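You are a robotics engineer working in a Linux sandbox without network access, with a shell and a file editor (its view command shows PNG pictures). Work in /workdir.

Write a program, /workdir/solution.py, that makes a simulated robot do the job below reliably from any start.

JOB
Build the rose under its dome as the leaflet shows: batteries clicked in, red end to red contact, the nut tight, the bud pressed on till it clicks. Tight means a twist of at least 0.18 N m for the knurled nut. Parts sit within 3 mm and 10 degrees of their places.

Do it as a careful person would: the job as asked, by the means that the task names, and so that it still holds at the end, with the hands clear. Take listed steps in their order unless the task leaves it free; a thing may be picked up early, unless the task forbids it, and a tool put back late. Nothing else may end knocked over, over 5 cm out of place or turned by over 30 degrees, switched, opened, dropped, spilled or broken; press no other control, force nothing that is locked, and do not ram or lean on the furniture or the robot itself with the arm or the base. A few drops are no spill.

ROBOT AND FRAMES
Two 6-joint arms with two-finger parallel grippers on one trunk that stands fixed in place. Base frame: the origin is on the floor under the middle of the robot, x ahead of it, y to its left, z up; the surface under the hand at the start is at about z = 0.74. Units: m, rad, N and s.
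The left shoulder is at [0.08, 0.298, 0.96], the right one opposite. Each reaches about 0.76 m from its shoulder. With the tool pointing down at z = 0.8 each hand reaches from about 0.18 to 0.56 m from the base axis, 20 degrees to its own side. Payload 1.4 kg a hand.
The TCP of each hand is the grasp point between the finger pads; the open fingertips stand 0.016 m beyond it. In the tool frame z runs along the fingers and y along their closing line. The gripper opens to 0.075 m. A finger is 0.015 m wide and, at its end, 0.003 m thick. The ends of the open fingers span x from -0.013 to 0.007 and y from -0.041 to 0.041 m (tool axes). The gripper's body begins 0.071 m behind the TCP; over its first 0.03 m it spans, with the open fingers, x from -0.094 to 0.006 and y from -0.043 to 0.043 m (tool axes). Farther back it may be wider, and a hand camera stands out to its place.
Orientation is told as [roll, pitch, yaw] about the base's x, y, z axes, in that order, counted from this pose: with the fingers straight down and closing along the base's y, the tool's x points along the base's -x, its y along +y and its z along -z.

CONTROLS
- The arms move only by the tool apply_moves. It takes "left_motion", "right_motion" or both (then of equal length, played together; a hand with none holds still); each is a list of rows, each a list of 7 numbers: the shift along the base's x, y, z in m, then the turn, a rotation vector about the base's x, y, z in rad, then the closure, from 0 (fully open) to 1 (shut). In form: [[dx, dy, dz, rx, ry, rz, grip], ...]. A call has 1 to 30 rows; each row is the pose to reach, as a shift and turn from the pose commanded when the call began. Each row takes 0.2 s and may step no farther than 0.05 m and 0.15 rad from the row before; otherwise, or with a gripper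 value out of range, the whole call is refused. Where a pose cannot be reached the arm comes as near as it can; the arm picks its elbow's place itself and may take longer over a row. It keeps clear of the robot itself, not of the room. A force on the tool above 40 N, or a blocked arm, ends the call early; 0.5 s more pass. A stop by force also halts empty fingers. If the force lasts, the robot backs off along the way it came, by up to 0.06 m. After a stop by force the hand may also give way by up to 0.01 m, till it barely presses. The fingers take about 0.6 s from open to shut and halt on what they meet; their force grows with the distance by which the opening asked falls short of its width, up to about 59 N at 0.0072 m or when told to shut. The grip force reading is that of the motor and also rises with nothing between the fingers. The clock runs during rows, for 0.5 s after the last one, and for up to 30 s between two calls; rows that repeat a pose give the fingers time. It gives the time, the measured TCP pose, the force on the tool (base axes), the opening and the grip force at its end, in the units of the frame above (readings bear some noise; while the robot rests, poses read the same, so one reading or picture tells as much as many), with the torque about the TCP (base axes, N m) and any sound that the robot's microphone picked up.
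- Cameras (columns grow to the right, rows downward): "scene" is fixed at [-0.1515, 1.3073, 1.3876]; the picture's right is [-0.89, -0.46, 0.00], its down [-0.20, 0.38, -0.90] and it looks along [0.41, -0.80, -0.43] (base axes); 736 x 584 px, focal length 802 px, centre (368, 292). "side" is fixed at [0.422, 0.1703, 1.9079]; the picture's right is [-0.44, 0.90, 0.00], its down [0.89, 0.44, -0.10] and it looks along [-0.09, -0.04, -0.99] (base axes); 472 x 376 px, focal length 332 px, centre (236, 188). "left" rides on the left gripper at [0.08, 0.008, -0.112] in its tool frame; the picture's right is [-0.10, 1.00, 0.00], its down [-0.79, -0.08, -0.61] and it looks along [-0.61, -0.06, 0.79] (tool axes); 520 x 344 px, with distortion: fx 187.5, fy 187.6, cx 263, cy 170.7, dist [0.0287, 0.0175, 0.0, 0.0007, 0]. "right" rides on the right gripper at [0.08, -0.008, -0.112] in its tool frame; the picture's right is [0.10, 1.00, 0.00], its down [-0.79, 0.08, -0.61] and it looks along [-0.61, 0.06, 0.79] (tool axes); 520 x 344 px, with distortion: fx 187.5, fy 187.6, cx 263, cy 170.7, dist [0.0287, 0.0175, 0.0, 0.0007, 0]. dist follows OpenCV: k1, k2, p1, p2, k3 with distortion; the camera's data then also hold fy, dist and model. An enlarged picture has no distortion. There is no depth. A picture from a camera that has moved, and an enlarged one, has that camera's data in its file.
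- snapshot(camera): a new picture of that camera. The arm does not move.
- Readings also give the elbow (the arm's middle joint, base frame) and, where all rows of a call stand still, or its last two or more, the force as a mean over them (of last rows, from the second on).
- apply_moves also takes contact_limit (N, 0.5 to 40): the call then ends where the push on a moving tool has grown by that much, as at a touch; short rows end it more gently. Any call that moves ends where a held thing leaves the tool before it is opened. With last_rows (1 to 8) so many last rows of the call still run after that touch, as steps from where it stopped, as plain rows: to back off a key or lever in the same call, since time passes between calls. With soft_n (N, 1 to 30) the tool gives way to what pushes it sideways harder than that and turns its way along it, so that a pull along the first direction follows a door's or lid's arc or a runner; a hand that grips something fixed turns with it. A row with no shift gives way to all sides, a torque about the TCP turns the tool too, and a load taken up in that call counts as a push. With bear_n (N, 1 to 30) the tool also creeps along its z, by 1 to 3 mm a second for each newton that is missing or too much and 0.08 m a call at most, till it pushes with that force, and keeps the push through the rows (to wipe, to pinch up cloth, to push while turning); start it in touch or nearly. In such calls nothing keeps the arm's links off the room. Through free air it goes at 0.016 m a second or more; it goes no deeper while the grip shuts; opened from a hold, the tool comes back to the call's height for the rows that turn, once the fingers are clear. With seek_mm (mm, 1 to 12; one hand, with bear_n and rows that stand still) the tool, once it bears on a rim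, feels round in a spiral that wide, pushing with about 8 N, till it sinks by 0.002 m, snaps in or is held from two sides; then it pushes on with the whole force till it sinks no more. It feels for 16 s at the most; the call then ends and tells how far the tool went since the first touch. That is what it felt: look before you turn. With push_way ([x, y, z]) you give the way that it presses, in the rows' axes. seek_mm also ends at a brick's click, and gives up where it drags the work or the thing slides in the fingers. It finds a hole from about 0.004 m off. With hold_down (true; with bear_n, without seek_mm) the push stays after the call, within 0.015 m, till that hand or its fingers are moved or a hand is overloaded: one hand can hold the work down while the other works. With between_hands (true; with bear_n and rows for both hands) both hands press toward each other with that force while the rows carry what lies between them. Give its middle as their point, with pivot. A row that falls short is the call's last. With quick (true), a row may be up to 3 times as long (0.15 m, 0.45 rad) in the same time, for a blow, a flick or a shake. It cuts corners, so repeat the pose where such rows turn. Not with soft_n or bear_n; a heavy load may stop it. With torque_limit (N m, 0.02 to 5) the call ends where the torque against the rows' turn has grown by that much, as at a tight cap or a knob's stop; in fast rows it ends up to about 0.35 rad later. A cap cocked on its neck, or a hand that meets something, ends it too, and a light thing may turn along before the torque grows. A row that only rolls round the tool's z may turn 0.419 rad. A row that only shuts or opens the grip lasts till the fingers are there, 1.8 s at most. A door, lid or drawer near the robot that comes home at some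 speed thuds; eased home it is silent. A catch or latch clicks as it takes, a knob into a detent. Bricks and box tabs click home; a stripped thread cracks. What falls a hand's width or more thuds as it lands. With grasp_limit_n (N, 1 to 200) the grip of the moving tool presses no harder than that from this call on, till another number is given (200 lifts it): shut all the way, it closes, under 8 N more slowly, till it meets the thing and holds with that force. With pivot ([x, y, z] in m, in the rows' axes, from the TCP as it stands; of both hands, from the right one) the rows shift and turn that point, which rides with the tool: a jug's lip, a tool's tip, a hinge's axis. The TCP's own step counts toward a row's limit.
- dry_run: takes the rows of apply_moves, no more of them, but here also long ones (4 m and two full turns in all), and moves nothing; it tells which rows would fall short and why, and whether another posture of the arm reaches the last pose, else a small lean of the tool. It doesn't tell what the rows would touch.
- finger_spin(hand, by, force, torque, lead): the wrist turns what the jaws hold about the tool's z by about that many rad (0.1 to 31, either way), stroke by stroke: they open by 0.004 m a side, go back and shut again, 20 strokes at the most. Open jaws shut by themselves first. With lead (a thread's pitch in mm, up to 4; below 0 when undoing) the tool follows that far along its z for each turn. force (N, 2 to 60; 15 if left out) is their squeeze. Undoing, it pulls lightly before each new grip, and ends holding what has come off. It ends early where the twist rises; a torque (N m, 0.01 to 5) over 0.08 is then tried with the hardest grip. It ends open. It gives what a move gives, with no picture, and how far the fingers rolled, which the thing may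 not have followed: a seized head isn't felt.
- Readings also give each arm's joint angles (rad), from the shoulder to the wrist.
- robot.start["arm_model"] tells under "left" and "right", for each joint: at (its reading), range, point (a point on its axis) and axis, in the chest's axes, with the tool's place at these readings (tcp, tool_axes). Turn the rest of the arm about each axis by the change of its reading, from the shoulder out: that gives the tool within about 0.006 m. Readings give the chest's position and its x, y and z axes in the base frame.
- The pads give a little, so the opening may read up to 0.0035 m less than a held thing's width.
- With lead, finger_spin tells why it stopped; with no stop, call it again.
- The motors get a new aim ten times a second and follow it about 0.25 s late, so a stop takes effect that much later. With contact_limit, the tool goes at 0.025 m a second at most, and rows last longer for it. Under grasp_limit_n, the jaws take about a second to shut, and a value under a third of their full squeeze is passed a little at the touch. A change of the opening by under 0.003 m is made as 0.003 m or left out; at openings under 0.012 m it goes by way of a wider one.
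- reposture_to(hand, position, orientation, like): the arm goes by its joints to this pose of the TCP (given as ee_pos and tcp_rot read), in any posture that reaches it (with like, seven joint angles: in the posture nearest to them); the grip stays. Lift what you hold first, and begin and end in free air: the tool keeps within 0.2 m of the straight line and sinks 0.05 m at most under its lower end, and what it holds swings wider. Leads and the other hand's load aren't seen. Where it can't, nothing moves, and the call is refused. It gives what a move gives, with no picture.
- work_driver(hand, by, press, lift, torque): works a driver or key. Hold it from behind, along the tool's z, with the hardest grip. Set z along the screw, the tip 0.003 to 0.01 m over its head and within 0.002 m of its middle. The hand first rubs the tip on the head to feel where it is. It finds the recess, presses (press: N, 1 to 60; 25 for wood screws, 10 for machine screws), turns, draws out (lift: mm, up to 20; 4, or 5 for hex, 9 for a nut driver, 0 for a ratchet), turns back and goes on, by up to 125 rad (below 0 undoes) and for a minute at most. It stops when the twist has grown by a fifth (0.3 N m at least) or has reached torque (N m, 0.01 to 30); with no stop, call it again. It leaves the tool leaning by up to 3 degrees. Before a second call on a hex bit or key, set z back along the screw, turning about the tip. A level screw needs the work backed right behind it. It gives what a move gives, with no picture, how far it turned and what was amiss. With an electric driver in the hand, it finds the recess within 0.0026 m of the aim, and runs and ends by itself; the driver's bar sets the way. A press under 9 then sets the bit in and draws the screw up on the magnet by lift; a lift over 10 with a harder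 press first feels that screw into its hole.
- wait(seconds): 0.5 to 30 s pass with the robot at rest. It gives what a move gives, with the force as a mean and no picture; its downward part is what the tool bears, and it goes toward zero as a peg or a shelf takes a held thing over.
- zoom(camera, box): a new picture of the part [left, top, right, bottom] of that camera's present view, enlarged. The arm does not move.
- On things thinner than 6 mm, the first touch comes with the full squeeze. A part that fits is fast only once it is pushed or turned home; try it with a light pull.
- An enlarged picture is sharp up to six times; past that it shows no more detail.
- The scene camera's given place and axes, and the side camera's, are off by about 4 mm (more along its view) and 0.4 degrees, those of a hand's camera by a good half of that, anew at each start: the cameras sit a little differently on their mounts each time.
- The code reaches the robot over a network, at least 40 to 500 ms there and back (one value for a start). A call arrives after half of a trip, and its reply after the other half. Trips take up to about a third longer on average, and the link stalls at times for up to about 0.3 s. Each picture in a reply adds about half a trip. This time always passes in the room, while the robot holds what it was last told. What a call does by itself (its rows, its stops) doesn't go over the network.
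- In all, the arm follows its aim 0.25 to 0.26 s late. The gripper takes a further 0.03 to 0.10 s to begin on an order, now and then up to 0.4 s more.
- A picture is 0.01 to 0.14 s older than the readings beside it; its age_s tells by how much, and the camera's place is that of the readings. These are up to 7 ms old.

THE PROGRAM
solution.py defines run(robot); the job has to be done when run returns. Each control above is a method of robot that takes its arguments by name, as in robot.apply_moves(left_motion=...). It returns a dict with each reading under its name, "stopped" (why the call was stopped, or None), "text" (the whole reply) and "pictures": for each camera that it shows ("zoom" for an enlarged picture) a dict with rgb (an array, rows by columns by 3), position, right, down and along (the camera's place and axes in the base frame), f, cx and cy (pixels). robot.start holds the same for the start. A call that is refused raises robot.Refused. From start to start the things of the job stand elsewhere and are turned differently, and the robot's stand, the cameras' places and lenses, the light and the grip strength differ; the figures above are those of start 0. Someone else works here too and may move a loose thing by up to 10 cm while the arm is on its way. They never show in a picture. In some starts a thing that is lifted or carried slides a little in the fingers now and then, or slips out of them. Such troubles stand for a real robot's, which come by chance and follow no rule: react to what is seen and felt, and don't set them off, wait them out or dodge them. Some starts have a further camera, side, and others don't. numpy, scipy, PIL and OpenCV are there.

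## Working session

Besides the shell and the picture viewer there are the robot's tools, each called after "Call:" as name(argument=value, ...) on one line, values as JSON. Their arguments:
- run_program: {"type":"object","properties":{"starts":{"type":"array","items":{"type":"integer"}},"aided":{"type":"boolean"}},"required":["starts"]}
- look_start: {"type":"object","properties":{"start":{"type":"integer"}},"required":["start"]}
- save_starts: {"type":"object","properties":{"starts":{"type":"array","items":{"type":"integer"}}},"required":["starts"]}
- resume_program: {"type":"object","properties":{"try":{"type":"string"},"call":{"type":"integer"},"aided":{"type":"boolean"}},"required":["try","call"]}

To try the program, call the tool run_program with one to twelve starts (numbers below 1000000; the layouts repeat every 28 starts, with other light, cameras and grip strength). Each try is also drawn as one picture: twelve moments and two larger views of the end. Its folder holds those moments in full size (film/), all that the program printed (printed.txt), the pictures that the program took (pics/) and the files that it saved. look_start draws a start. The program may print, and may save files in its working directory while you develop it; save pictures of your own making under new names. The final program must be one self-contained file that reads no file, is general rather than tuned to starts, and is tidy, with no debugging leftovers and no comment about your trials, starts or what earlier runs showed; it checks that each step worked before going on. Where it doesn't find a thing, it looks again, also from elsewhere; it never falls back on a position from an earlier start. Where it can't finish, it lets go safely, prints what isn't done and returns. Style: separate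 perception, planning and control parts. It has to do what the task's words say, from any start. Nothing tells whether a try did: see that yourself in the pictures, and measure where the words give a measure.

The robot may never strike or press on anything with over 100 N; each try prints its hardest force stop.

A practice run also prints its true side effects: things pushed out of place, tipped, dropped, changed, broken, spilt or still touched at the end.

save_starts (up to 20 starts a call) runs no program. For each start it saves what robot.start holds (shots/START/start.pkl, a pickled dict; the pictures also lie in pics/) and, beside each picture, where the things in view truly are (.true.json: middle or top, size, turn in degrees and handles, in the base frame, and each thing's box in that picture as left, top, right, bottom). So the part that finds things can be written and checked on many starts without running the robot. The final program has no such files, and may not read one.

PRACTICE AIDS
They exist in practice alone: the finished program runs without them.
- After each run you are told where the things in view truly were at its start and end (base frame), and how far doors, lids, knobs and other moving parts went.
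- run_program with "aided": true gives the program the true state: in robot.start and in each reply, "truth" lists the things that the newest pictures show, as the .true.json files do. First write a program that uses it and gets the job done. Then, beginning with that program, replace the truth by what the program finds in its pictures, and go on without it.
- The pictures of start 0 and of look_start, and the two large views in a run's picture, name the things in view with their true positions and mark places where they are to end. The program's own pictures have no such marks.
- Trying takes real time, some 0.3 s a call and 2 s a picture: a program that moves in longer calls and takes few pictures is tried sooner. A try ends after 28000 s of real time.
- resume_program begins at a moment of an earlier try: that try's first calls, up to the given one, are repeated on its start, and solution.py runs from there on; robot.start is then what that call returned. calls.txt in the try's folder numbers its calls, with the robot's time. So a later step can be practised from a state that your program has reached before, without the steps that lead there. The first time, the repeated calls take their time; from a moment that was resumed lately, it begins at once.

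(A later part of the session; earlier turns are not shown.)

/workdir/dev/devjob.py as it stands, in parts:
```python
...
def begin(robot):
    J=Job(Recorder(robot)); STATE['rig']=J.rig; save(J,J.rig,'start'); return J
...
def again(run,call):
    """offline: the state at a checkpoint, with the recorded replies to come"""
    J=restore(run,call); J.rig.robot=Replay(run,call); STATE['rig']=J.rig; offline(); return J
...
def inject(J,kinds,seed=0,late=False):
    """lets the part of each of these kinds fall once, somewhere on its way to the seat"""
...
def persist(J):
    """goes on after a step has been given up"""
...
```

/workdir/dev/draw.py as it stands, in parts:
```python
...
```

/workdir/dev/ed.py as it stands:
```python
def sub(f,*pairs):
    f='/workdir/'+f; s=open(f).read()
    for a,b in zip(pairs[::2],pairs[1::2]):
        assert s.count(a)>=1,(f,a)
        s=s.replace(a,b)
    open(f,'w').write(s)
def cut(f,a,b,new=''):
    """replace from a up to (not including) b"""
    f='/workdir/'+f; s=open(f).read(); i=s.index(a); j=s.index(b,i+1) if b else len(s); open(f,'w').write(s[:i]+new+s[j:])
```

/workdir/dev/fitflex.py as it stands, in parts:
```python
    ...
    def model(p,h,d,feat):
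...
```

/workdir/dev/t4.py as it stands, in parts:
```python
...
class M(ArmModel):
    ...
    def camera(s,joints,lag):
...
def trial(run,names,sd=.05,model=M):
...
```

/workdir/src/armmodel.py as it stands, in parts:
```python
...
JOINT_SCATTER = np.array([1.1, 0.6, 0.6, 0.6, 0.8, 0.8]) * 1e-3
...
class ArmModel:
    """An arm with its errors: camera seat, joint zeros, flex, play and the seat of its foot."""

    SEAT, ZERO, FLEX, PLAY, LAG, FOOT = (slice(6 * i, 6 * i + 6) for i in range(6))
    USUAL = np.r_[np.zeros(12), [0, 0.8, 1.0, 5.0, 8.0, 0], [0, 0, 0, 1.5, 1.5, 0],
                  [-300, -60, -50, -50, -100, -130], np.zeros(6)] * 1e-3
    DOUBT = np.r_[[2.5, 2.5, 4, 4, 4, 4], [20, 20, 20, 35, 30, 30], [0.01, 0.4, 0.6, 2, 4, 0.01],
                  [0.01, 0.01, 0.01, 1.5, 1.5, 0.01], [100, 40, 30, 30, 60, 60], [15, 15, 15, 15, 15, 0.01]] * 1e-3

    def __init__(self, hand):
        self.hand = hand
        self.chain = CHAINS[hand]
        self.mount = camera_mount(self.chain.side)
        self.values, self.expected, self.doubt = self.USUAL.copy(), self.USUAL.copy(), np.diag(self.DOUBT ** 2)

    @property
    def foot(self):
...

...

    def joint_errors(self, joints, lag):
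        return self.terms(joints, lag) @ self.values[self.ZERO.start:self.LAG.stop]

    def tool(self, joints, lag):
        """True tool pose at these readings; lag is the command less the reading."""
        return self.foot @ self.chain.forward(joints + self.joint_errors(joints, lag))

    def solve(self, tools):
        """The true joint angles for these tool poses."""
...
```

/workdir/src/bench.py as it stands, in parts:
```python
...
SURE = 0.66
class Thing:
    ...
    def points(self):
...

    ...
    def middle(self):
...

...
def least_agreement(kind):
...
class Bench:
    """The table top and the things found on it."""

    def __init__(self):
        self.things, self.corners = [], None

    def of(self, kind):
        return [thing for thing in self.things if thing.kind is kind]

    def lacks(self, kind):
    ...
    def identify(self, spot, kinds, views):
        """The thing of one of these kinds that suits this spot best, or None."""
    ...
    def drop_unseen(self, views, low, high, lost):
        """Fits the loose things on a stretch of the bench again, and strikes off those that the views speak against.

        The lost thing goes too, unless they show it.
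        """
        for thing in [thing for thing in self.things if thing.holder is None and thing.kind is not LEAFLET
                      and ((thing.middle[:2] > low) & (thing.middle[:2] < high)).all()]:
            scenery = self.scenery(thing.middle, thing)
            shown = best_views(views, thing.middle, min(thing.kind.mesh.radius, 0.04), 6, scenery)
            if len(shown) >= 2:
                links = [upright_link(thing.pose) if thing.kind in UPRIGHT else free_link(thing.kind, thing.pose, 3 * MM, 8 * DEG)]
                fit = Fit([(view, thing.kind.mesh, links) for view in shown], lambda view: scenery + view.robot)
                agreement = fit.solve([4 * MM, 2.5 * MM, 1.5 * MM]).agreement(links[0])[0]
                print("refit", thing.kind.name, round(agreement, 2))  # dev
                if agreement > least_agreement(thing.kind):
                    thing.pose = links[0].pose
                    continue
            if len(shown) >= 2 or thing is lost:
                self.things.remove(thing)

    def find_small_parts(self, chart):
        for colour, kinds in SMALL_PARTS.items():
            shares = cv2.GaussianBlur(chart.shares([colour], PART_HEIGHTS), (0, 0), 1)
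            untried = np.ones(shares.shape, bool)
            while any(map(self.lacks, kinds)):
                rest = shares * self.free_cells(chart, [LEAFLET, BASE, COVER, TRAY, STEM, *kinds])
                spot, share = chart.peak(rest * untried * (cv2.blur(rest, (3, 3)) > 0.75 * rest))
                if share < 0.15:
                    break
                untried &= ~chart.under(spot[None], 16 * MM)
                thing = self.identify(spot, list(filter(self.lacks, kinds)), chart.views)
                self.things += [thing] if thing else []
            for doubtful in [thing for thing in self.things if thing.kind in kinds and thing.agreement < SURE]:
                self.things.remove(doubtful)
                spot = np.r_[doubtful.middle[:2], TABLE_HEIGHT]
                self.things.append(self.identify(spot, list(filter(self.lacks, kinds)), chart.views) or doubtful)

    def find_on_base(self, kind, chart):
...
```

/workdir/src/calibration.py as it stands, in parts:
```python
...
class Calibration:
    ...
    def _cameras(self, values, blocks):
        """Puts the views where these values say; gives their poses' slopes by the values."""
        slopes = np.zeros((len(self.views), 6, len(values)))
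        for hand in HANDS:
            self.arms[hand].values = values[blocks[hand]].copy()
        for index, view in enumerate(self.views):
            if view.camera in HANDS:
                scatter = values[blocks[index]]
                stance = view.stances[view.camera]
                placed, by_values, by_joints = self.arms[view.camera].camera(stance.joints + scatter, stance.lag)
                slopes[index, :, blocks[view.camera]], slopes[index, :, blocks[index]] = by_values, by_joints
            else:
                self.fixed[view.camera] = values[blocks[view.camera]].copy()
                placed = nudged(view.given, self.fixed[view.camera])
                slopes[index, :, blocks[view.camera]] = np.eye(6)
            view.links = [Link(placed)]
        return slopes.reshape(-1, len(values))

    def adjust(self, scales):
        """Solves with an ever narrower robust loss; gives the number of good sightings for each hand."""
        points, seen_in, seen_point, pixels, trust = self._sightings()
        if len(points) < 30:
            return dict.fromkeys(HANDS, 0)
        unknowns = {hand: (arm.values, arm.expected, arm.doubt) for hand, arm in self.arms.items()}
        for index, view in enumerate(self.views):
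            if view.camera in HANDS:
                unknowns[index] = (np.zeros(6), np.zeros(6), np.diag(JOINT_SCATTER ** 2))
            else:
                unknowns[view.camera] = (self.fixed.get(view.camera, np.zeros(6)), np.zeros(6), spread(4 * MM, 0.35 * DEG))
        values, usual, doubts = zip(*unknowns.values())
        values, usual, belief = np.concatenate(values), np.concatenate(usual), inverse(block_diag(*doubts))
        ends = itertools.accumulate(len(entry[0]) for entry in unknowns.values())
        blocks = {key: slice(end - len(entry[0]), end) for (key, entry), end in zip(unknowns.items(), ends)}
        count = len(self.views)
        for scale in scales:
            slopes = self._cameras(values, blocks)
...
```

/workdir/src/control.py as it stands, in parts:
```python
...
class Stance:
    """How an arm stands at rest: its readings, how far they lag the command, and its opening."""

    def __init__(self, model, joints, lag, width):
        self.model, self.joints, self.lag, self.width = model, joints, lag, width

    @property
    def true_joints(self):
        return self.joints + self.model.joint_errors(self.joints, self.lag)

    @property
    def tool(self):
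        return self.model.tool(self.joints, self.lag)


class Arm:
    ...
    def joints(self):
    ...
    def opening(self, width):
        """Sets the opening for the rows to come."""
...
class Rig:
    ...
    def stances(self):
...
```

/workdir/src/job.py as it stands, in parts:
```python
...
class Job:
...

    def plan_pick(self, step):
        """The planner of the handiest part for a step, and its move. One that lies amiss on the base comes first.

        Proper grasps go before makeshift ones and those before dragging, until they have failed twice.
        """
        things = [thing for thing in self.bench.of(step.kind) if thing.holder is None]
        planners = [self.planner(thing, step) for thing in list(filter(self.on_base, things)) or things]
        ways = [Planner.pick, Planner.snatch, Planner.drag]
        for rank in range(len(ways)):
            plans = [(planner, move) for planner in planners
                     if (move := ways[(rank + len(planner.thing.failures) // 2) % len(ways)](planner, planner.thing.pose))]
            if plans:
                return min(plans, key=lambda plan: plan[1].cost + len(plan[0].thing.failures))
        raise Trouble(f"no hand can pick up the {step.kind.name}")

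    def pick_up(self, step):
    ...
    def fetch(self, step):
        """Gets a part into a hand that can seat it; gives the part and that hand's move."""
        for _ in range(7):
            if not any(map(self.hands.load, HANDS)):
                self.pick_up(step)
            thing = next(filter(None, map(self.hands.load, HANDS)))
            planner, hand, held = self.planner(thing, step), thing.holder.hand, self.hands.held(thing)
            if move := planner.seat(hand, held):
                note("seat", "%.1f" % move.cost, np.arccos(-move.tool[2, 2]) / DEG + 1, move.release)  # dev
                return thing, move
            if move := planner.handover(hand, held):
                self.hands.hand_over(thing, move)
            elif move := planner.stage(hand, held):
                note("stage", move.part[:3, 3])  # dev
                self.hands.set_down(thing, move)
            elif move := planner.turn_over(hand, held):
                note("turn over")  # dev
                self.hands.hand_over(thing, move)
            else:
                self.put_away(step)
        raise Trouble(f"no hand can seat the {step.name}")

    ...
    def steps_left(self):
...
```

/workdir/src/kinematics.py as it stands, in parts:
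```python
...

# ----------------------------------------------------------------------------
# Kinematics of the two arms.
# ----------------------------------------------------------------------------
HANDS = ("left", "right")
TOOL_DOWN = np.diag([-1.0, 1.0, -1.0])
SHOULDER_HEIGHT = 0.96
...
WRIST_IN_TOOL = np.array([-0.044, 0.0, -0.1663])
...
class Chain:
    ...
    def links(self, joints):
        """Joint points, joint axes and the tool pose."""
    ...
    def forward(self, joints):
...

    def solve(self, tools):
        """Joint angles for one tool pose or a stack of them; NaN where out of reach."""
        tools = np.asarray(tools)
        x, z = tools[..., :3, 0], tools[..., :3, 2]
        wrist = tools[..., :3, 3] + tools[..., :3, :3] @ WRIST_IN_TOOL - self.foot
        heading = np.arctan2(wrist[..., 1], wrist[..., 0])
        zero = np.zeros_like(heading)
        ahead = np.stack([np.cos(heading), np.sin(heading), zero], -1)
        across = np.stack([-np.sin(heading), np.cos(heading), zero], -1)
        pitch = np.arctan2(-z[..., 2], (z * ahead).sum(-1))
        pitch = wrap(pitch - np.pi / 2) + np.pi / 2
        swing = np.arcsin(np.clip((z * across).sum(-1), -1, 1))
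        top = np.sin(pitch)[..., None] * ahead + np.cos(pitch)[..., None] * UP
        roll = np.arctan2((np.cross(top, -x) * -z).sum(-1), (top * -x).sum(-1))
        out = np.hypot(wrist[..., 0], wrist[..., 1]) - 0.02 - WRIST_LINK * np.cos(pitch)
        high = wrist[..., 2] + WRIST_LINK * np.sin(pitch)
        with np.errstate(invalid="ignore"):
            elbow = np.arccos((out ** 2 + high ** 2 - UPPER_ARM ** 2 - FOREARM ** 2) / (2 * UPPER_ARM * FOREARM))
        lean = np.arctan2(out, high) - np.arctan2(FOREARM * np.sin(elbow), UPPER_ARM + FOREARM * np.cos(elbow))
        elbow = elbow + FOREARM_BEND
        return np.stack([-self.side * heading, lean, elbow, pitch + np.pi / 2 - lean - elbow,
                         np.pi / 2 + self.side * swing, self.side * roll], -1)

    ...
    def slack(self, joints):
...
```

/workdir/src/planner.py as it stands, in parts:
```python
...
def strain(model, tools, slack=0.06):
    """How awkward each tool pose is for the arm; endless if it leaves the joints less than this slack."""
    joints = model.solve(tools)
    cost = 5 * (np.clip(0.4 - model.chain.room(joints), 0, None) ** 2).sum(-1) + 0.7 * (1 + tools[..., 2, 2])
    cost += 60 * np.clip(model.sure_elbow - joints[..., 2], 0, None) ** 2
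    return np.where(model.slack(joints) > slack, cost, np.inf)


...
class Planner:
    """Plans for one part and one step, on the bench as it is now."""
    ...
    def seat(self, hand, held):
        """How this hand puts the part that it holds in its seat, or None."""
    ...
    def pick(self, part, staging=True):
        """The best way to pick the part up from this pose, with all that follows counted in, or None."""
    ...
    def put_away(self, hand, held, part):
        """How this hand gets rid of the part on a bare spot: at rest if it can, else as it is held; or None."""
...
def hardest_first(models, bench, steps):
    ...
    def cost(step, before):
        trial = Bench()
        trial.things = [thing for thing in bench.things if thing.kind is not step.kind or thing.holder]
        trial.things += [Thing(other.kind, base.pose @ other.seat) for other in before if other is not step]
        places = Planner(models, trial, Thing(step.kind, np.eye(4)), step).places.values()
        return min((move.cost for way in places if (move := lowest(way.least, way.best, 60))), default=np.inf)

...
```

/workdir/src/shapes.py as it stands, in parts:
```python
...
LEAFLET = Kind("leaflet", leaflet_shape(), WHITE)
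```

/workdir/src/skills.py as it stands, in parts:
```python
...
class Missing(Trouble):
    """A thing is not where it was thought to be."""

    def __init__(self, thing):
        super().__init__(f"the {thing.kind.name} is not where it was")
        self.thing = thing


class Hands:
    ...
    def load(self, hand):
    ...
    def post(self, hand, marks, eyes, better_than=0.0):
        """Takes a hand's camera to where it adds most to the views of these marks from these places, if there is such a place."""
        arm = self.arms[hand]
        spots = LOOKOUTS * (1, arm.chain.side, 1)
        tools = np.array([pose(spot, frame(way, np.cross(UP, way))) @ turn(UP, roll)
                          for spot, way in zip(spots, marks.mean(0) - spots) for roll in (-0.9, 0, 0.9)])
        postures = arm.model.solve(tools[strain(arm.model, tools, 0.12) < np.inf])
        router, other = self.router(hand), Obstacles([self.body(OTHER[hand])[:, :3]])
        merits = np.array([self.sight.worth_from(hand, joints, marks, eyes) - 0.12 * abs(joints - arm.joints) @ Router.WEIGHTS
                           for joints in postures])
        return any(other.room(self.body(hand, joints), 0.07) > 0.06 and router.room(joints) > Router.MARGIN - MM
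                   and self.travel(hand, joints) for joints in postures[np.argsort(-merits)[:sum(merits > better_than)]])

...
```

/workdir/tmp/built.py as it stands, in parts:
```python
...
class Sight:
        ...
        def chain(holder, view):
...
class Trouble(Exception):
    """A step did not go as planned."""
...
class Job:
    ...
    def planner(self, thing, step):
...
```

```bash
cd /workdir; export OMP_NUM_THREADS=1; grep -n "model\.tool(\|\]\.tool(\|JOINT_SCATTER" src/*.py
python3 - <<'E'
import sys; sys.path.insert(0,'dev')
from ed import *
sub('src/control.py','''    """How an arm stands at rest: its readings, how far they lag the command, and its opening."""

''','''    """How an arm stands at rest: its readings, how far they lag the command, and its opening.

    The scatter is what pictures have shown of its joints' errors beyond the model.
    """

    scatter = np.zeros(6)

''','''        return self.joints + self.model.joint_errors(self.joints, self.lag)
''','''        return self.joints + self.scatter + self.model.joint_errors(self.joints, self.lag)
''','''        return self.model.tool(self.joints, self.lag)
''','''        return self.model.forward(self.true_joints)
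''')
sub('src/armmodel.py','''    def tool(self, joints, lag):
        """True tool pose at these readings; lag is the command less the reading."""
        return self.foot @ self.chain.forward(joints + self.joint_errors(joints, lag))

''','','''    def joint_errors(self, joints, lag):
''','''    def joint_errors(self, joints, lag):
        """The true angles less these readings; lag is the command less the reading."""
''','[-300, -60, -50, -50, -100, -130]','[-440, -95, -68, -55, -70, -105]','[100, 40, 30, 30, 60, 60]','[55, 22, 16, 15, 25, 45]')
sub('src/calibration.py','''                scatter = values[blocks[index]]
                stance = view.stances[view.camera]
                placed, by_values, by_joints = self.arms[view.camera].camera(stance.joints + scatter, stance.lag)
''','''                stance = view.stances[view.camera]
                stance.scatter = values[blocks[index]]
                placed, by_values, by_joints = self.arms[view.camera].camera(stance.joints + stance.scatter, stance.lag)
''','''                unknowns[index] = (np.zeros(6), np.zeros(6), np.diag(JOINT_SCATTER ** 2))
''','''                stance = view.stances[view.camera]
                unsure = JOINT_SCATTER * max(1, abs(stance.lag).max() / USUAL_LAG) ** 2
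                unknowns[index] = (stance.scatter, np.zeros(6), np.diag(unsure ** 2))
''','''# ----------------------------------------------------------------------------


def triangulate''','''# ----------------------------------------------------------------------------
USUAL_LAG = 0.014


def triangulate''')
sub('src/planner.py','''    cost += 60 * np.clip(model.sure_elbow - joints[..., 2], 0, None) ** 2
''','''    cost += 60 * np.clip(model.sure_elbow - joints[..., 2], 0, None) ** 2
    cost += 250 * np.clip(0.14 - np.linalg.norm(model.chain.wrist(tools)[..., :2], axis=-1), 0, None) ** 2
''','''    """How awkward each tool pose is for the arm; endless if it leaves the joints less than this slack."""''',
'''    """How awkward each tool pose is for the arm; endless if it leaves the joints less than this slack.

    The arm is unsure at full stretch, and with its wrist over its foot.
    """''')
sub('src/kinematics.py','''    def solve(self, tools):
''','''    def wrist(self, tools):
        """Where the wrist lies from the arm's foot."""
        return tools[..., :3, 3] + tools[..., :3, :3] @ WRIST_IN_TOOL - self.foot

    def solve(self, tools):
''','''        x, z = tools[..., :3, 0], tools[..., :3, 2]
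        wrist = tools[..., :3, 3] + tools[..., :3, :3] @ WRIST_IN_TOOL - self.foot
''','''        x, z, wrist = tools[..., :3, 0], tools[..., :3, 2], self.wrist(tools)
''')
sub('src/skills.py','''        postures = arm.model.solve(tools[strain(arm.model, tools, 0.12) < np.inf])
''','''        postures = arm.model.solve(tools[strain(arm.model, tools, 0.12) < 1.3])
''')
sub('src/bench.py','''        """Fits the loose things on a stretch of the bench again, and strikes off those that the views speak against.

        The lost thing goes too, unless they show it.
        """
        for thing in [thing for thing in self.things if thing.holder is None and thing.kind is not LEAFLET
                      and ((thing.middle[:2] > low) & (thing.middle[:2] < high)).all()]:
''','''        """Fits the loose things within a stretch of the bench again, and strikes off those that the views speak against.

        The lost thing goes too, unless they show it.
        """
        for thing in [thing for thing in self.things if thing.holder is None and thing.kind is not LEAFLET
                      and (thing is lost or ((thing.points[:, :2] > low) & (thing.points[:, :2] < high)).all())]:
''','''                self.things.append(self.identify(spot, list(filter(self.lacks, kinds)), chart.views) or doubtful)
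''','''                again = self.identify(spot, list(filter(self.lacks, kinds)), chart.views) or doubtful
                self.things.append(again if again.agreement > doubtful.agreement - 0.05 else doubtful)
''')
E
cd dev; cat > t5.py <<'E'
from t4 import *
for run in sys.argv[1:]:
    cal=pickle.load(open(f'../tmp/cal/{run}.pkl','rb'))
    for a in cal.arms.values():
        a.expected[a.LAG]=a.values[a.LAG]=a.USUAL[a.LAG]; a.doubt[a.LAG,a.LAG]=np.diag(a.DOUBT[a.LAG]**2)
    cal.adjust([3,2,1,1,.6,.5,.5,.5,.5]); I=cal.info
    for h,a in cal.arms.items():
        sc=np.array([v.stances[h].scatter for v in cal.views if v.camera==h]); z=(a.values-a.USUAL)/a.DOUBT
        print(run[4:],h[0],(a.values.reshape(6,6)[[1,4,5]]*1e3).round(0).ravel(),'chi %.0f'%(z[12:30]**2).sum(),(abs(sc).max(1)*1e3).round(0),'%.0f'%I['cost'])
E
python3 t5.py 036_start45 037_start73 034_start61 036_start43 035_start42| sed 's/\. / /g; s/\.\]/]/g; s/  */ /g'
```

```text
src/armmodel.py:10:JOINT_SCATTER = np.array([1.1, 0.6, 0.6, 0.6, 0.8, 0.8]) * 1e-3
src/calibration.py:36:        return Link.upright(stance.tool, (slopes * JOINT_SCATTER ** 2) @ slopes.T + spread(1.2 * MM, 3e-3))
src/calibration.py:170:                unknowns[index] = (np.zeros(6), np.zeros(6), np.diag(JOINT_SCATTER ** 2))
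src/control.py:42:        return self.model.tool(self.joints, self.lag)
start45 l [ -6 11 -18 67 -17 3 -429 -98 -75 -53 -65 -90 15 3 -8 -4 -17 0] chi 2 [1 0 3 1 0 1 2 0 1 0 3 3] 7706
start45 r [ 1 16 -13 -93 1 1 -501 -88 -65 -57 -54 -114 -23 1 -1 -7 -21 0] chi 3 [ 1 3 32 3 1 0 1 1 1 1 1 1] 7706
start73 l [ -10 9 -14 67 -20 2 -466 -103 -73 -52 -74 -94 12 -3 -10 -3 -11 0] chi 2 [1 1 5 1 1 1 2 3 0 0 2 2] 6062
start73 r [ 3 15 -19 -89 2 3 -447 -85 -68 -58 -56 -86 -25 -6 -7 -4 -18 0] chi 2 [ 1 2 20 1 1 0 0 5 1 2 0 2] 6062
start61 l [ -2 10 -14 12 -15 25 -458 -105 -75 -59 -56 -107 1 5 -3 0 -16 0] chi 2 [1 1 1 4 2 1 1 1 1 0 1 1] 12475
start61 r [ -13 -4 3 61 -15 30 -465 -105 -66 -55 -53 -94 16 1 -2 -1 -4 -0] chi 2 [ 1 2 14 0 2 1 3 2 1 1 1 2] 12475
start43 l [ 1 8 -9 73 -3 49 -470 -91 -63 -56 -71 -75 15 8 -9 1 -14 -0] chi 3 [ 0 0 11 1 1 0 1 4 1 0 2 1] 11165
start43 r [ -5 3 -14 7 -24 39 -467 -98 -64 -58 -77 -136 -1 -1 -8 0 -14 -0] chi 2 [1 1 2 1 1 0 1 1 1 1 2 1] 11165
start42 l [ -10 6 -2 -40 -30 -39 -442 -100 -71 -60 -60 -99 -11 -1 -3 -2 -21 0] chi 3 [2 0 1 1 1 1 2 1 2 0 1 1] 9858
start42 r [ -4 6 -5 10 -14 22 -426 -101 -75 -50 -67 -112 1 -3 -0 -6 -12 -0] chi 1 [1 0 1 1 0 0 0 2 1 1 2 2] 9858
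```

```bash
cd /workdir; export OMP_NUM_THREADS=1
python3 - <<'E'
import sys; sys.path.insert(0,'dev')
from ed import *
sub('src/bench.py','''                if agreement > least_agreement(thing.kind):
                    thing.pose = links[0].pose
                    continue
''','''                if agreement > least_agreement(thing.kind) * (1 if thing is lost else 0.75):
                    thing.pose = links[0].pose if thing is lost or agreement > SURE - 0.1 else thing.pose
                    continue
''','''    def __init__(self):
        self.things, self.corners = [], None

    def of(self, kind):
        return [thing for thing in self.things if thing.kind is kind]
''','''    def __init__(self, things=(), corners=None):
        self.things, self.corners = list(things), corners

    def of(self, kind):
        return [thing for thing in self.things if thing.kind is kind]

    def loose(self, kind):
        return [thing for thing in self.of(kind) if thing.holder is None]

    def without(self, *things):
        return Bench([thing for thing in self.things if thing not in things], self.corners)
''')
sub('src/planner.py','''        trial = Bench()
        trial.things = [thing for thing in bench.things if thing.kind is not step.kind or thing.holder]
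''','''        trial = bench.without(*bench.loose(step.kind))
''')
sub('src/job.py','''        Proper grasps go before makeshift ones and those before dragging, until they have failed twice.
        """
        things = [thing for thing in self.bench.of(step.kind) if thing.holder is None]
''','''        Proper grasps go before makeshift ones and those before dragging, until they have failed twice.
        If there is no way, a part that hems one in is taken instead.
        """
        things = self.bench.loose(step.kind)
''','''        raise Trouble(f"no hand can pick up the {step.kind.name}")
''','''        for later in self.steps_left():
            for other in self.bench.loose(later.kind):
                if any(self.hems_in(other, thing, step) for thing in things):
                    planner = self.planner(other, later)
                    if move := planner.pick(other.pose):
                        return planner, move
        raise Missing(things[0], "cannot be picked up")
''','''    def plan_pick(self, step):
''','''    def hems_in(self, other, thing, step):
        """Whether a part could be picked up if another one beside it were gone."""
        return (other is not thing and np.linalg.norm(other.middle - thing.middle) < other.kind.mesh.radius + 0.1
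                and Planner(self.models, self.bench.without(other), thing, step).pick(thing.pose))

    def plan_pick(self, step):
''','''            if move := planner.seat(hand, held):
''','''            if thing.kind is not step.kind:
                self.put_away(step)
            elif move := planner.seat(hand, held):
''')
sub('src/skills.py','''    """A thing is not where it was thought to be."""

    def __init__(self, thing):
        super().__init__(f"the {thing.kind.name} is not where it was")
''','''    """A thing has to be looked for again."""

    def __init__(self, thing, why="is not where it was"):
        super().__init__(f"the {thing.kind.name} {why}")
''')
E
cat dev/smoke.sh; dev/smoke.sh; cat dev/runs.txt
```

```text
#!/bin/bash
# replays a recorded survey with fresh code, then dry-runs the whole job
cd /workdir/dev; export OMP_NUM_THREADS=1
rm -f ../tmp/lay/J011_start0.pkl; timeout 500 ./sweep.sh 011_start0 011_start1; python3 build.py ../tmp/built.py
011_start0 62s robot 535s
011_start1 29s robot 587s
twice: {}
unused: []
undefined: set()
lines 3988 longest 134
011_start0 011_start1 024_start2 012_start3 024_start4 025_start5 025_start6 012_start7 012_start8 026_start9 026_start10 012_start11 027_start13 012_start14 012_start15 027_start16 027_start17 027_start18 028_start19 028_start20 028_start21 028_start22 029_start23 029_start24 029_start25 029_start26
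```

```bash
cd /workdir; cat > solution.py <<'E'
import sys; sys.path.insert(0,'/workdir/dev')
from devjob import *
def run(robot):
    J=begin(robot); n=int(os.getcwd().split('start')[-1])
    inject(J,[BATTERY,COVER,NUT,STEM,LEAF,CALYX,PETAL,LARGE_RING,SMALL_RING,BUD],n); persist(J)
E
cp solution.py dev/drops.py
```

```text
(no output)
```

Call:
run_program(starts=[50,51])

```text
start 50: the program ran to its end; ended at 8641 s after 5504 calls; force stops 0; side effects: rs whorl in on the floor; picture: runs/039_start50/film.png
truly, at the start (base frame, m): dome base middle [0.418, -0.209, 0.767], turned -93.0 degrees; battery cover middle [0.32, -0.529, 0.747], turned -27.0 degrees; rose stem middle [0.488, -0.065, 0.799], turned -90.0 degrees; rose leaf middle [0.296, 0.099, 0.75], turned 58.0 degrees; rose leaf middle [0.641, 0.09, 0.745], turned 96.0 degrees; rose leaf middle [0.283, -0.037, 0.745], turned -103.0 degrees; rose calyx middle [0.354, 0.218, 0.75], turned -127.0 degrees; outer petal middle [0.446, 0.261, 0.744], turned -75.0 degrees; outer petal middle [0.469, 0.225, 0.744], turned 18.0 degrees; outer petal middle [0.573, -0.087, 0.76], turned 86.0 degrees; outer petal middle [0.52, -0.167, 0.744], turned 13.0 degrees; large petal ring middle [0.662, 0.171, 0.76], turned 170.0 degrees; small petal ring middle [0.284, -0.199, 0.757], turned -20.0 degrees; clear dome middle [0.496, -0.464, 0.831], turned 9.0 degrees; battery middle [0.474, -0.351, 0.747], turned -160.0 degrees; battery middle [0.61, -0.286, 0.747], turned -39.0 degrees
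truly, at the end (base frame, m): dome base middle [0.422, -0.21, 0.767], turned -103.0 degrees; battery cover middle [0.422, -0.211, 0.777], turned 30.0 degrees; rose stem middle [0.422, -0.209, 0.826], turned 167.0 degrees; rose leaf middle [0.427, -0.188, 0.819], turned 77.0 degrees; rose leaf middle [0.417, -0.23, 0.833], turned -103.0 degrees; rose leaf middle [0.401, -0.205, 0.805], turned 167.0 degrees; rose calyx middle [0.422, -0.209, 0.845], turned 166.0 degrees; outer petal middle [0.415, -0.236, 0.869], turned -104.0 degrees; outer petal middle [0.395, -0.202, 0.869], turned 166.0 degrees; outer petal middle [0.429, -0.182, 0.869], turned 76.0 degrees; outer petal middle [0.449, -0.216, 0.869], turned -14.0 degrees; large petal ring middle [0.422, -0.208, 0.875], turned -42.0 degrees; small petal ring middle [-0.17, -0.188, 0.014], turned -19.0 degrees; clear dome middle [0.421, -0.211, 0.861], turned -3.0 degrees; battery middle [0.45, -0.217, 0.761], turned -103.0 degrees; battery middle [0.394, -0.204, 0.761], turned -103.0 degrees
drop battery [ 0.445 -0.209  0.796]
back battery: dropped
back battery: the battery is not where it was
drop cover [ 0.419 -0.205  0.837]
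cover: dropped
cover: the cover is not where it was
drop nut [ 0.43  -0.214  0.84 ]
nut: dropped
nut: the nut is not where it was
nut: the nut does not get tight
nut: the nut does not get tight
nut: the nut does not get tight
nut: the nut does not get tight
nut: the nut does not get tight
Not done: nut, stem, front leaf, left leaf, right leaf, calyx, right petal, back petal, left petal, front petal, large ring, small ring, bud, dome
drop stem [ 0.421 -0.211  0.872]
stem: dropped
stem: the stem is not where it was
drop leaf [ 0.356 -0.103  0.857]
front leaf: dropped
front leaf: the leaf is not where it was
drop calyx [ 0.421 -0.206  0.957]
calyx: dropped
calyx: the calyx is not where it was
calyx: the calyx does not go in
drop petal [0.436 0.12  0.826]
back petal: dropped
back petal: the petal is not where it was
drop large ring [ 0.475 -0.173  0.942]
large ring: dropped
large ring: the large ring is not where it was
drop small ring [ 0.388 -0.198  0.984]
small ring: dropped
small ring: the small ring is not where it was
small ring: the small ring is not where it was
small ring: the small ring cannot be picked up
small ring: the small ring is not where it was
small ring: the small ring cannot be picked up
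small ring: the small ring cannot be picked up
Not done: small ring, bud, dome
bud: something is in the way of the left hand
drop bud [0.452 0.139 0.798]
bud: dropped
bud: the bud is not where it was
The rose stands under its dome.

start 51: the program ran to its end; ended at 1865 s after 1186 calls; force stops 0; side effects: none; picture: runs/039_start51/film.png
truly, at the start (base frame, m): dome base middle [0.467, 0.007, 0.767], turned -89.0 degrees; battery cover middle [0.304, -0.036, 0.747], turned -103.0 degrees; rose stem middle [0.504, 0.132, 0.799], turned -90.0 degrees; rose leaf middle [0.551, 0.422, 0.745], turned -78.0 degrees; rose leaf middle [0.426, 0.331, 0.75], turned -178.0 degrees; rose leaf middle [0.349, -0.101, 0.745], turned 75.0 degrees; rose calyx middle [0.399, 0.426, 0.75], turned -62.0 degrees; outer petal middle [0.459, 0.189, 0.744], turned 75.0 degrees; outer petal middle [0.705, 0.325, 0.744], turned -69.0 degrees; outer petal middle [0.626, 0.22, 0.744], turned 171.0 degrees; outer petal middle [0.589, 0.081, 0.744], turned -55.0 degrees; large petal ring middle [0.31, 0.436, 0.76], turned -59.0 degrees; small petal ring middle [0.273, 0.317, 0.757], turned -176.0 degrees; clear dome middle [0.462, -0.351, 0.831], turned -8.0 degrees; battery middle [0.562, -0.203, 0.747], turned 49.0 degrees; battery middle [0.269, 0.077, 0.747], turned 68.0 degrees
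truly, at the end (base frame, m): dome base middle [0.468, 0.009, 0.767], turned -91.0 degrees; battery cover middle [0.467, 0.008, 0.777], turned 162.0 degrees; rose stem middle [0.468, 0.009, 0.826], turned -91.0 degrees; rose leaf middle [0.468, -0.013, 0.833], turned -91.0 degrees; rose leaf middle [0.447, 0.01, 0.805], turned 177.0 degrees; rose leaf middle [0.468, 0.03, 0.819], turned 89.0 degrees; rose calyx middle [0.468, 0.009, 0.845], turned 87.0 degrees; outer petal middle [0.496, 0.007, 0.869], turned -3.0 degrees; outer petal middle [0.467, -0.019, 0.869], turned -93.0 degrees; outer petal middle [0.469, 0.037, 0.869], turned 87.0 degrees; outer petal middle [0.44, 0.01, 0.869], turned 177.0 degrees; large petal ring middle [0.469, 0.009, 0.875], turned 150.0 degrees; small petal ring middle [0.383, -0.021, 0.754], turned -104.0 degrees; clear dome middle [0.467, 0.009, 0.861], turned -13.0 degrees; battery middle [0.439, 0.009, 0.761], turned -91.0 degrees; battery middle [0.497, 0.008, 0.761], turned -91.0 degrees
drop battery [0.494 0.005 0.793]
back battery: dropped
back battery: the battery is not where it was
back battery: something is in the way of the left hand
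drop cover [ 0.344 -0.014  0.831]
cover: dropped
cover: the cover is not where it was
drop nut [ 0.452 -0.153  0.835]
nut: dropped
nut: the nut is not where it was
drop leaf [0.413 0.148 0.827]
front leaf: dropped
front leaf: the leaf is not where it was
drop calyx [0.464 0.006 0.931]
calyx: dropped
calyx: the calyx is not where it was
drop petal [0.374 0.166 0.805]
back petal: dropped
back petal: the petal is not where it was
front petal: the petal is not where it was
drop large ring [0.457 0.015 0.96 ]
large ring: dropped
large ring: the large ring is not where it was
drop small ring [0.469 0.031 0.953]
small ring: dropped
small ring: the small ring is not where it was
small ring: the small ring cannot be picked up
small ring: the small ring cannot be picked up
small ring: the small ring cannot be picked up
small ring: the small ring cannot be picked up
small ring: the small ring cannot be picked up
Not done: small ring, bud, dome
drop bud [ 0.381 -0.038  0.873]
bud: dropped
bud: the bud is not where it was
The rose stands under its dome.
```

```bash
cd /workdir; cat src/screwing.py; grep -n "=====" runs/039_start50/notes.txt | tr '\n' ' '; echo; awk '/DROP nut/{f=1} f{print; n++} n>45{exit}' runs/039_start50/notes.txt | cut -c1-190
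```

```text
import itertools
import numpy as np
from geometry import *
from kinematics import *
from armmodel import *
from shapes import *
from control import *
from collision import *
from grasps import *
from planner import *
from sight import *
from skills import *

# ----------------------------------------------------------------------------
# Turning the nut down its post.
# ----------------------------------------------------------------------------
SWEEP_STEP = 5 * DEG
NUT_OPENING, NUT_SEAT, NUT_TRAVEL, NUT_PITCH = np.array([43, 44.6, 4.4, 1.5]) * MM
HOLDING_PUSH, FIRM_TWIST, AMPLE_TWIST = 19, 0.27, 0.38


def spun(tool, centre, angles):
    """A tool pose turned clockwise about an upright axis by each of these angles."""
    return np.array([pose(centre) @ turn(UP, -angle) @ pose(-centre) @ tool for angle in angles])


class Screwing:
    def __init__(self, hands, nut, base):
        self.hands, self.rig, self.sight, self.nut, self.base = hands, hands.rig, hands.sight, nut, base
        self.friction = 0.0

    def open_ways(self, model, tools):
        """Which of these poses an arm can take with the fingers open."""
        obstacles = Obstacles.of([thing.shape for thing in self.hands.bench.things if thing is not self.nut])
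        joints = model.solve(tools)
        free = (model.slack(joints) > 0.08) & (model.slack(model.solve(backed(tools, 0.03))) > 0.02)
        if free.any():
            balls = arm_balls(model, joints[free], NUT_OPENING, fine=False)
            free[free] = (obstacles.room(balls, 5 * MM) > 0.5 * MM) & (table_room(balls) > 5 * MM)
        return free

    def best_stroke(self):
        """The arm, its grasp at the start of a stroke and the stroke's angle.

        The less the joints other than the wrist's roll have to sway, the less the base is dragged about.
        """
        strokes, angles = [], np.arange(0, 2 * np.pi, SWEEP_STEP)
        upright = pose(self.nut.pose[:3, 3])
        for arm, grasp in itertools.product(self.rig.arms.values(), across_axis(NUT, 31, [(7.5, 5)], range(-55, 20, 5))):
            tools = spun(upright @ grasp.pose, self.nut.middle, angles)
            free = np.tile(self.open_ways(arm.model, tools), 2)
            lengths = [np.argmin(np.r_[free[first:], False]) - 1 for first in range(len(angles))]
            tools = np.roll(tools, -np.argmax(lengths), 0)[:max(lengths) + 1]
            if len(tools) > 3:
                sway = np.linalg.norm(np.diff(arm.model.solve(tools)[:, :5], axis=0), axis=1).mean() / SWEEP_STEP
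                stroke = max(lengths) * SWEEP_STEP
                strokes.append((min(stroke, np.pi) - 2 * sway, arm, inverse(upright) @ tools[0], stroke))
        if not strokes:
            raise Trouble("no hand can turn the nut")
        return max(strokes, key=lambda entry: entry[0])[1:]

    def look(self, hand):
        views = self.sight.pictures(hand, marks_on(self.nut), box(self.base.middle, 0.08))
        look = self.sight.anchor(views, {self.base: STANDING, self.nut: spread([0.25 * MM, 0.25 * MM, 2 * MM], [DEG, DEG, 1e-4])})
        note("nut", look, self.nut, self.base, look.links[self.nut].pose[:3, 3])  # dev
        if look.agreement(self.nut) < 0.4:
            raise Trouble("the nut is not seen on its post")
        look.adopt()
        spin = hole_spin(views[0], self.base)
        note("spin %.0f" % (spin / DEG))  # dev
        if abs(spin) > 10 * DEG:
            self.base.pose = self.base.pose @ turn(UP, spin)
        return look

    def twist(self, arm):
        """The torque with which the nut resists being turned clockwise, less what the joints' friction adds."""
        lever = arm.pose[:3, 3] - self.nut.middle
        return self.rig.reply[arm.hand + "_torque"][2] + np.cross(lever, self.rig.reply[arm.hand + "_force"])[2] - self.friction

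    def idle(self, arm, start, stroke):
        """Learns what twist is read while the open fingers go round the nut."""
        twists = []
        for angle in np.array([1, 2, 3]) / 3 * min(stroke, 36 * DEG):
            self.swing(arm, start, [angle], 0)
            twists.append(self.twist(arm))
        note("idle", *["%.2f" % twist for twist in twists])  # dev
        self.friction = max(np.mean(twists), 0.04)
        self.swing(arm, start, np.linspace(angle, 0, 9), 0)

    def swing(self, arm, start, angles, push):
        """Takes the tool through these turns from the start, pushing down with this force."""
        path = arm.paced(arm.model.solve(spun(start, self.nut.middle, angles)), 1.0)
        self.rig.play({arm.hand: arm.commands(path, -push * UP)})

    @staticmethod
    def push(arm):
        return -min(HOLDING_PUSH, MOST_GIVE / arm.model.give(arm.joints, UP)) * UP

    def tighten(self, arm, stroke):
        """Turns in small steps while the push keeps the base from spinning; gives the angle and the greatest twist."""
        start, done, twists = arm.pose, 0.0, np.zeros(1)
        self.rig.play({arm.hand: arm.commands([arm.joints] * 4, np.linspace(0.25, 1, 4)[:, None] * self.push(arm))})
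        while done < stroke and max(twists) < AMPLE_TWIST and sum(twists > 0.15) + sum(twists > FIRM_TWIST) < 7:
            step = min((15 if done > 30 * DEG and max(twists) < 0.1 else 5) * DEG, stroke - done + 1e-6)
            tools = spun(start, self.nut.middle, done + step * np.array([0.5, 1, 1]))
            self.rig.play({arm.hand: arm.commands(arm.model.solve(tools), self.push(arm))})
            done += step
            twists = np.r_[twists, self.twist(arm)]
            slide = difference(arm.pose, tools[-1])[:3]
            note("turned %.0f twist %.2f" % (done / DEG, twists[-1]), slide, arm.width)  # dev
            if np.linalg.norm(slide[:2]) > 7 * MM:
                break
        self.rig.play({arm.hand: arm.commands([arm.joints] * 3, np.array([[0.6], [0.3], [0]]) * self.push(arm))})
        return done, max(twists)

    def run(self):
        """Runs the nut down stroke by stroke, until it has withstood enough twist in more than one grip."""
        arm, grasp, stroke = self.best_stroke()
        hand, twists, free = arm.hand, [], NUT_TRAVEL
        note("stroke", hand, stroke / DEG, np.arccos(-grasp[2, 2]) / DEG + 1)  # dev
        self.hands.reach(hand, backed(pose(self.nut.pose[:3, 3]) @ grasp, 0.03), NUT_OPENING)
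        for _ in range(int(12 * np.pi / stroke) + 8):
            goal = self.look(hand).correction(arm) @ pose(self.nut.pose[:3, 3]) @ grasp
            self.rig.glide(hand, goal)
            if not self.friction:
                self.idle(arm, goal, stroke)
            self.rig.trim(hand, goal, FINGERTIP * UP, 1.5 * MM)
            self.rig.shut(hand)
            done = min(stroke, (min(free, self.nut.local[2, 3] - NUT_SEAT) - 0.6 * MM) / NUT_PITCH * 2 * np.pi)
            if done > stroke / 2:
                free -= done * NUT_PITCH / (2 * np.pi)
                self.swing(arm, arm.pose, np.linspace(0, done, 40)[1:], 4)
                note("swung %.0f twist %.2f" % (done / DEG, self.twist(arm)))  # dev
            else:
                done, twist = self.tighten(arm, stroke)
                twists.append(twist)
            self.rig.open_to(hand, NUT_OPENING)
            if sum(twist > FIRM_TWIST for twist in twists) >= 2 or sum(twist > 0.2 for twist in twists) >= 4:
                self.hands.let_go(hand, self.nut, NUT_OPENING)
                return self.look(hand)
            self.swing(arm, goal, np.linspace(done, 0, 40), 0)
        raise Trouble("the nut does not get tight")
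27:[164] ===== back battery t=216 53:[213] ===== front battery t=299 108:[319] ===== cover t=524 3813:[4680] ===== stem t=7110 3842:[4736] ===== front leaf t=7207 3855:[4759] ===== left leaf t=7243 3877:[4806] ===== right leaf t=7330 3940:[4974] ===== calyx t=7629 3971:[5045] ===== back petal t=7754 3988:[5081] ===== left petal t=7814 4009:[5126] ===== right petal t=7878 4026:[5160] ===== front petal t=7932 4065:[5242] ===== large ring t=8104 4139:[5462] ===== bud t=8580 4163:[5502] ===== dome t=8632 
[330] DROP nut [ 430. -214.2 840.3] None
[330] TROUBLE dropped
[331] TROUBLE the nut is not where it was
[350] raw [ 5.6 -5.1 4.4]
[350] CHECK nut 0.18 d[5.6 -5.1 4.4 29deg] base 0.72 d[0.1 1.1 0.2 0deg] [ 5.6 -5.1 0. ] 29 le/le/le/ri/ri/ri/sc/si
[366] refit nut 0.12
[366] refit base 0.62
[366] [ 0.4807 -0.267 ] [('nut', 0.3), ('nut', 0.24), ('nut', 0.23), ('nut', 0.22), ('nut', 0.21)]
[366] [ 0.4607 -0.283 ] [('nut', 0.21), ('nut', 0.19), ('nut', 0.19), ('nut', 0.09), ('nut', 0.08)]
[366] [ 0.4927 -0.247 ] [('nut', 0.22), ('nut', 0.11)]
[382] [ 0.4503 -0.2482] [('nut', 0.55), ('nut', 0.55), ('nut', 0.55), ('nut', 0.53), ('nut', 0.49)]
[382] [ 0.4623 -0.2202] [('nut', 0.57), ('nut', 0.54), ('nut', 0.54), ('nut', 0.54), ('nut', 0.45)]
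[382] [ 0.4223 -0.2042] [('nut', 0.23), ('nut', 0.19), ('nut', 0.18), ('nut', 0.17), ('nut', 0.17)]
[382] [ 0.4503 -0.2362] [('nut', 0.61), ('nut', 0.61), ('nut', 0.6), ('nut', 0.52), ('nut', 0.51)]
[382] [ 0.4183 -0.2082] [('nut', 0.25), ('nut', 0.24), ('nut', 0.23), ('nut', 0.19), ('nut', 0.16)]
[382] [ 0.4263 -0.2402] [('nut', 0.62), ('nut', 0.61), ('nut', 0.61), ('nut', 0.61), ('nut', 0.52)]
[382] on base? nut 0.62 [ 443.7 -240.4 779.1]
[382] PLAN nut right 0.3 3.4 w 31.0 None
[385] before pick nut 0.72 d[-0.8 0.7 0.2 2deg] ri/sc
[386] at grasp [-0.7 0.1 1.3] elbow 1.64
[387] shut 29.4 50.1
[390] hold nut 0.81 d[-1.0 -0.4 -0.5 1deg] ri/sc
[390] seat 0.0 1.9 0.0
[394] aim nut 0.76 d[-0.1 0.1 0.2 0deg] base 0.66 d[-1.1 -0.8 0.1 0deg] all 0.70 ri/sc
[394] hover [ 1.5 0.5 14.3]
[398] lowered [0. 0. 0.] [ 0.1 0.2 11.9] [-0.1 -0.3 3.5] 9.4
[403] raw [-0.4 -0.4 0.1]
[403] CHECK nut 0.78 d[-0.4 -0.4 -3.3 0deg] base 0.66 d[-0.0 0.0 0.2 0deg] [-0.4 -0.4 0. ] 0 ri/sc/si
[403] stroke right 230.0 6.0
[407] nut nut 0.80 d[-0.2 0.1 -0.2 0deg] base 0.60 d[0.1 -1.1 0.1 0deg] [-0.7 -0.2 44.5] ri/sc
[407] hole 0.03 0.85 0.43
[407] spin 0
[411] idle 0.04 0.02 0.06
[415] turned 5 twist 0.06 [0.4 1.8 0.3] 29.7
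[416] turned 10 twist 0.06 [0.4 1.7 0.1] 29.7
[417] turned 15 twist 0.05 [0.6 0.5 0.2] 29.7
[418] turned 20 twist 0.06 [0.1 1.8 0.1] 29.7
[419] turned 25 twist 0.11 [ 0.8 2.2 -0. ] 29.7
[420] turned 30 twist 0.05 [0.5 0.3 0. ] 29.7
[421] turned 35 twist 0.09 [ 0.2 1. -0.2] 29.7
[422] turned 40 twist 0.05 [ 0.1 1.8 -0. ] 29.7
[423] turned 45 twist 0.11 [ 0.1 1.9 -0. ] 29.7
[424] turned 50 twist 0.07 [-0.3 1.6 -0.3] 29.7
[425] turned 55 twist 0.10 [-0.2 1.8 -0.4] 29.7
[426] turned 60 twist 0.06 [-0.1 1.4 -0.4] 29.7
[427] turned 65 twist 0.06 [-0.3 1.6 -0.7] 29.7
```

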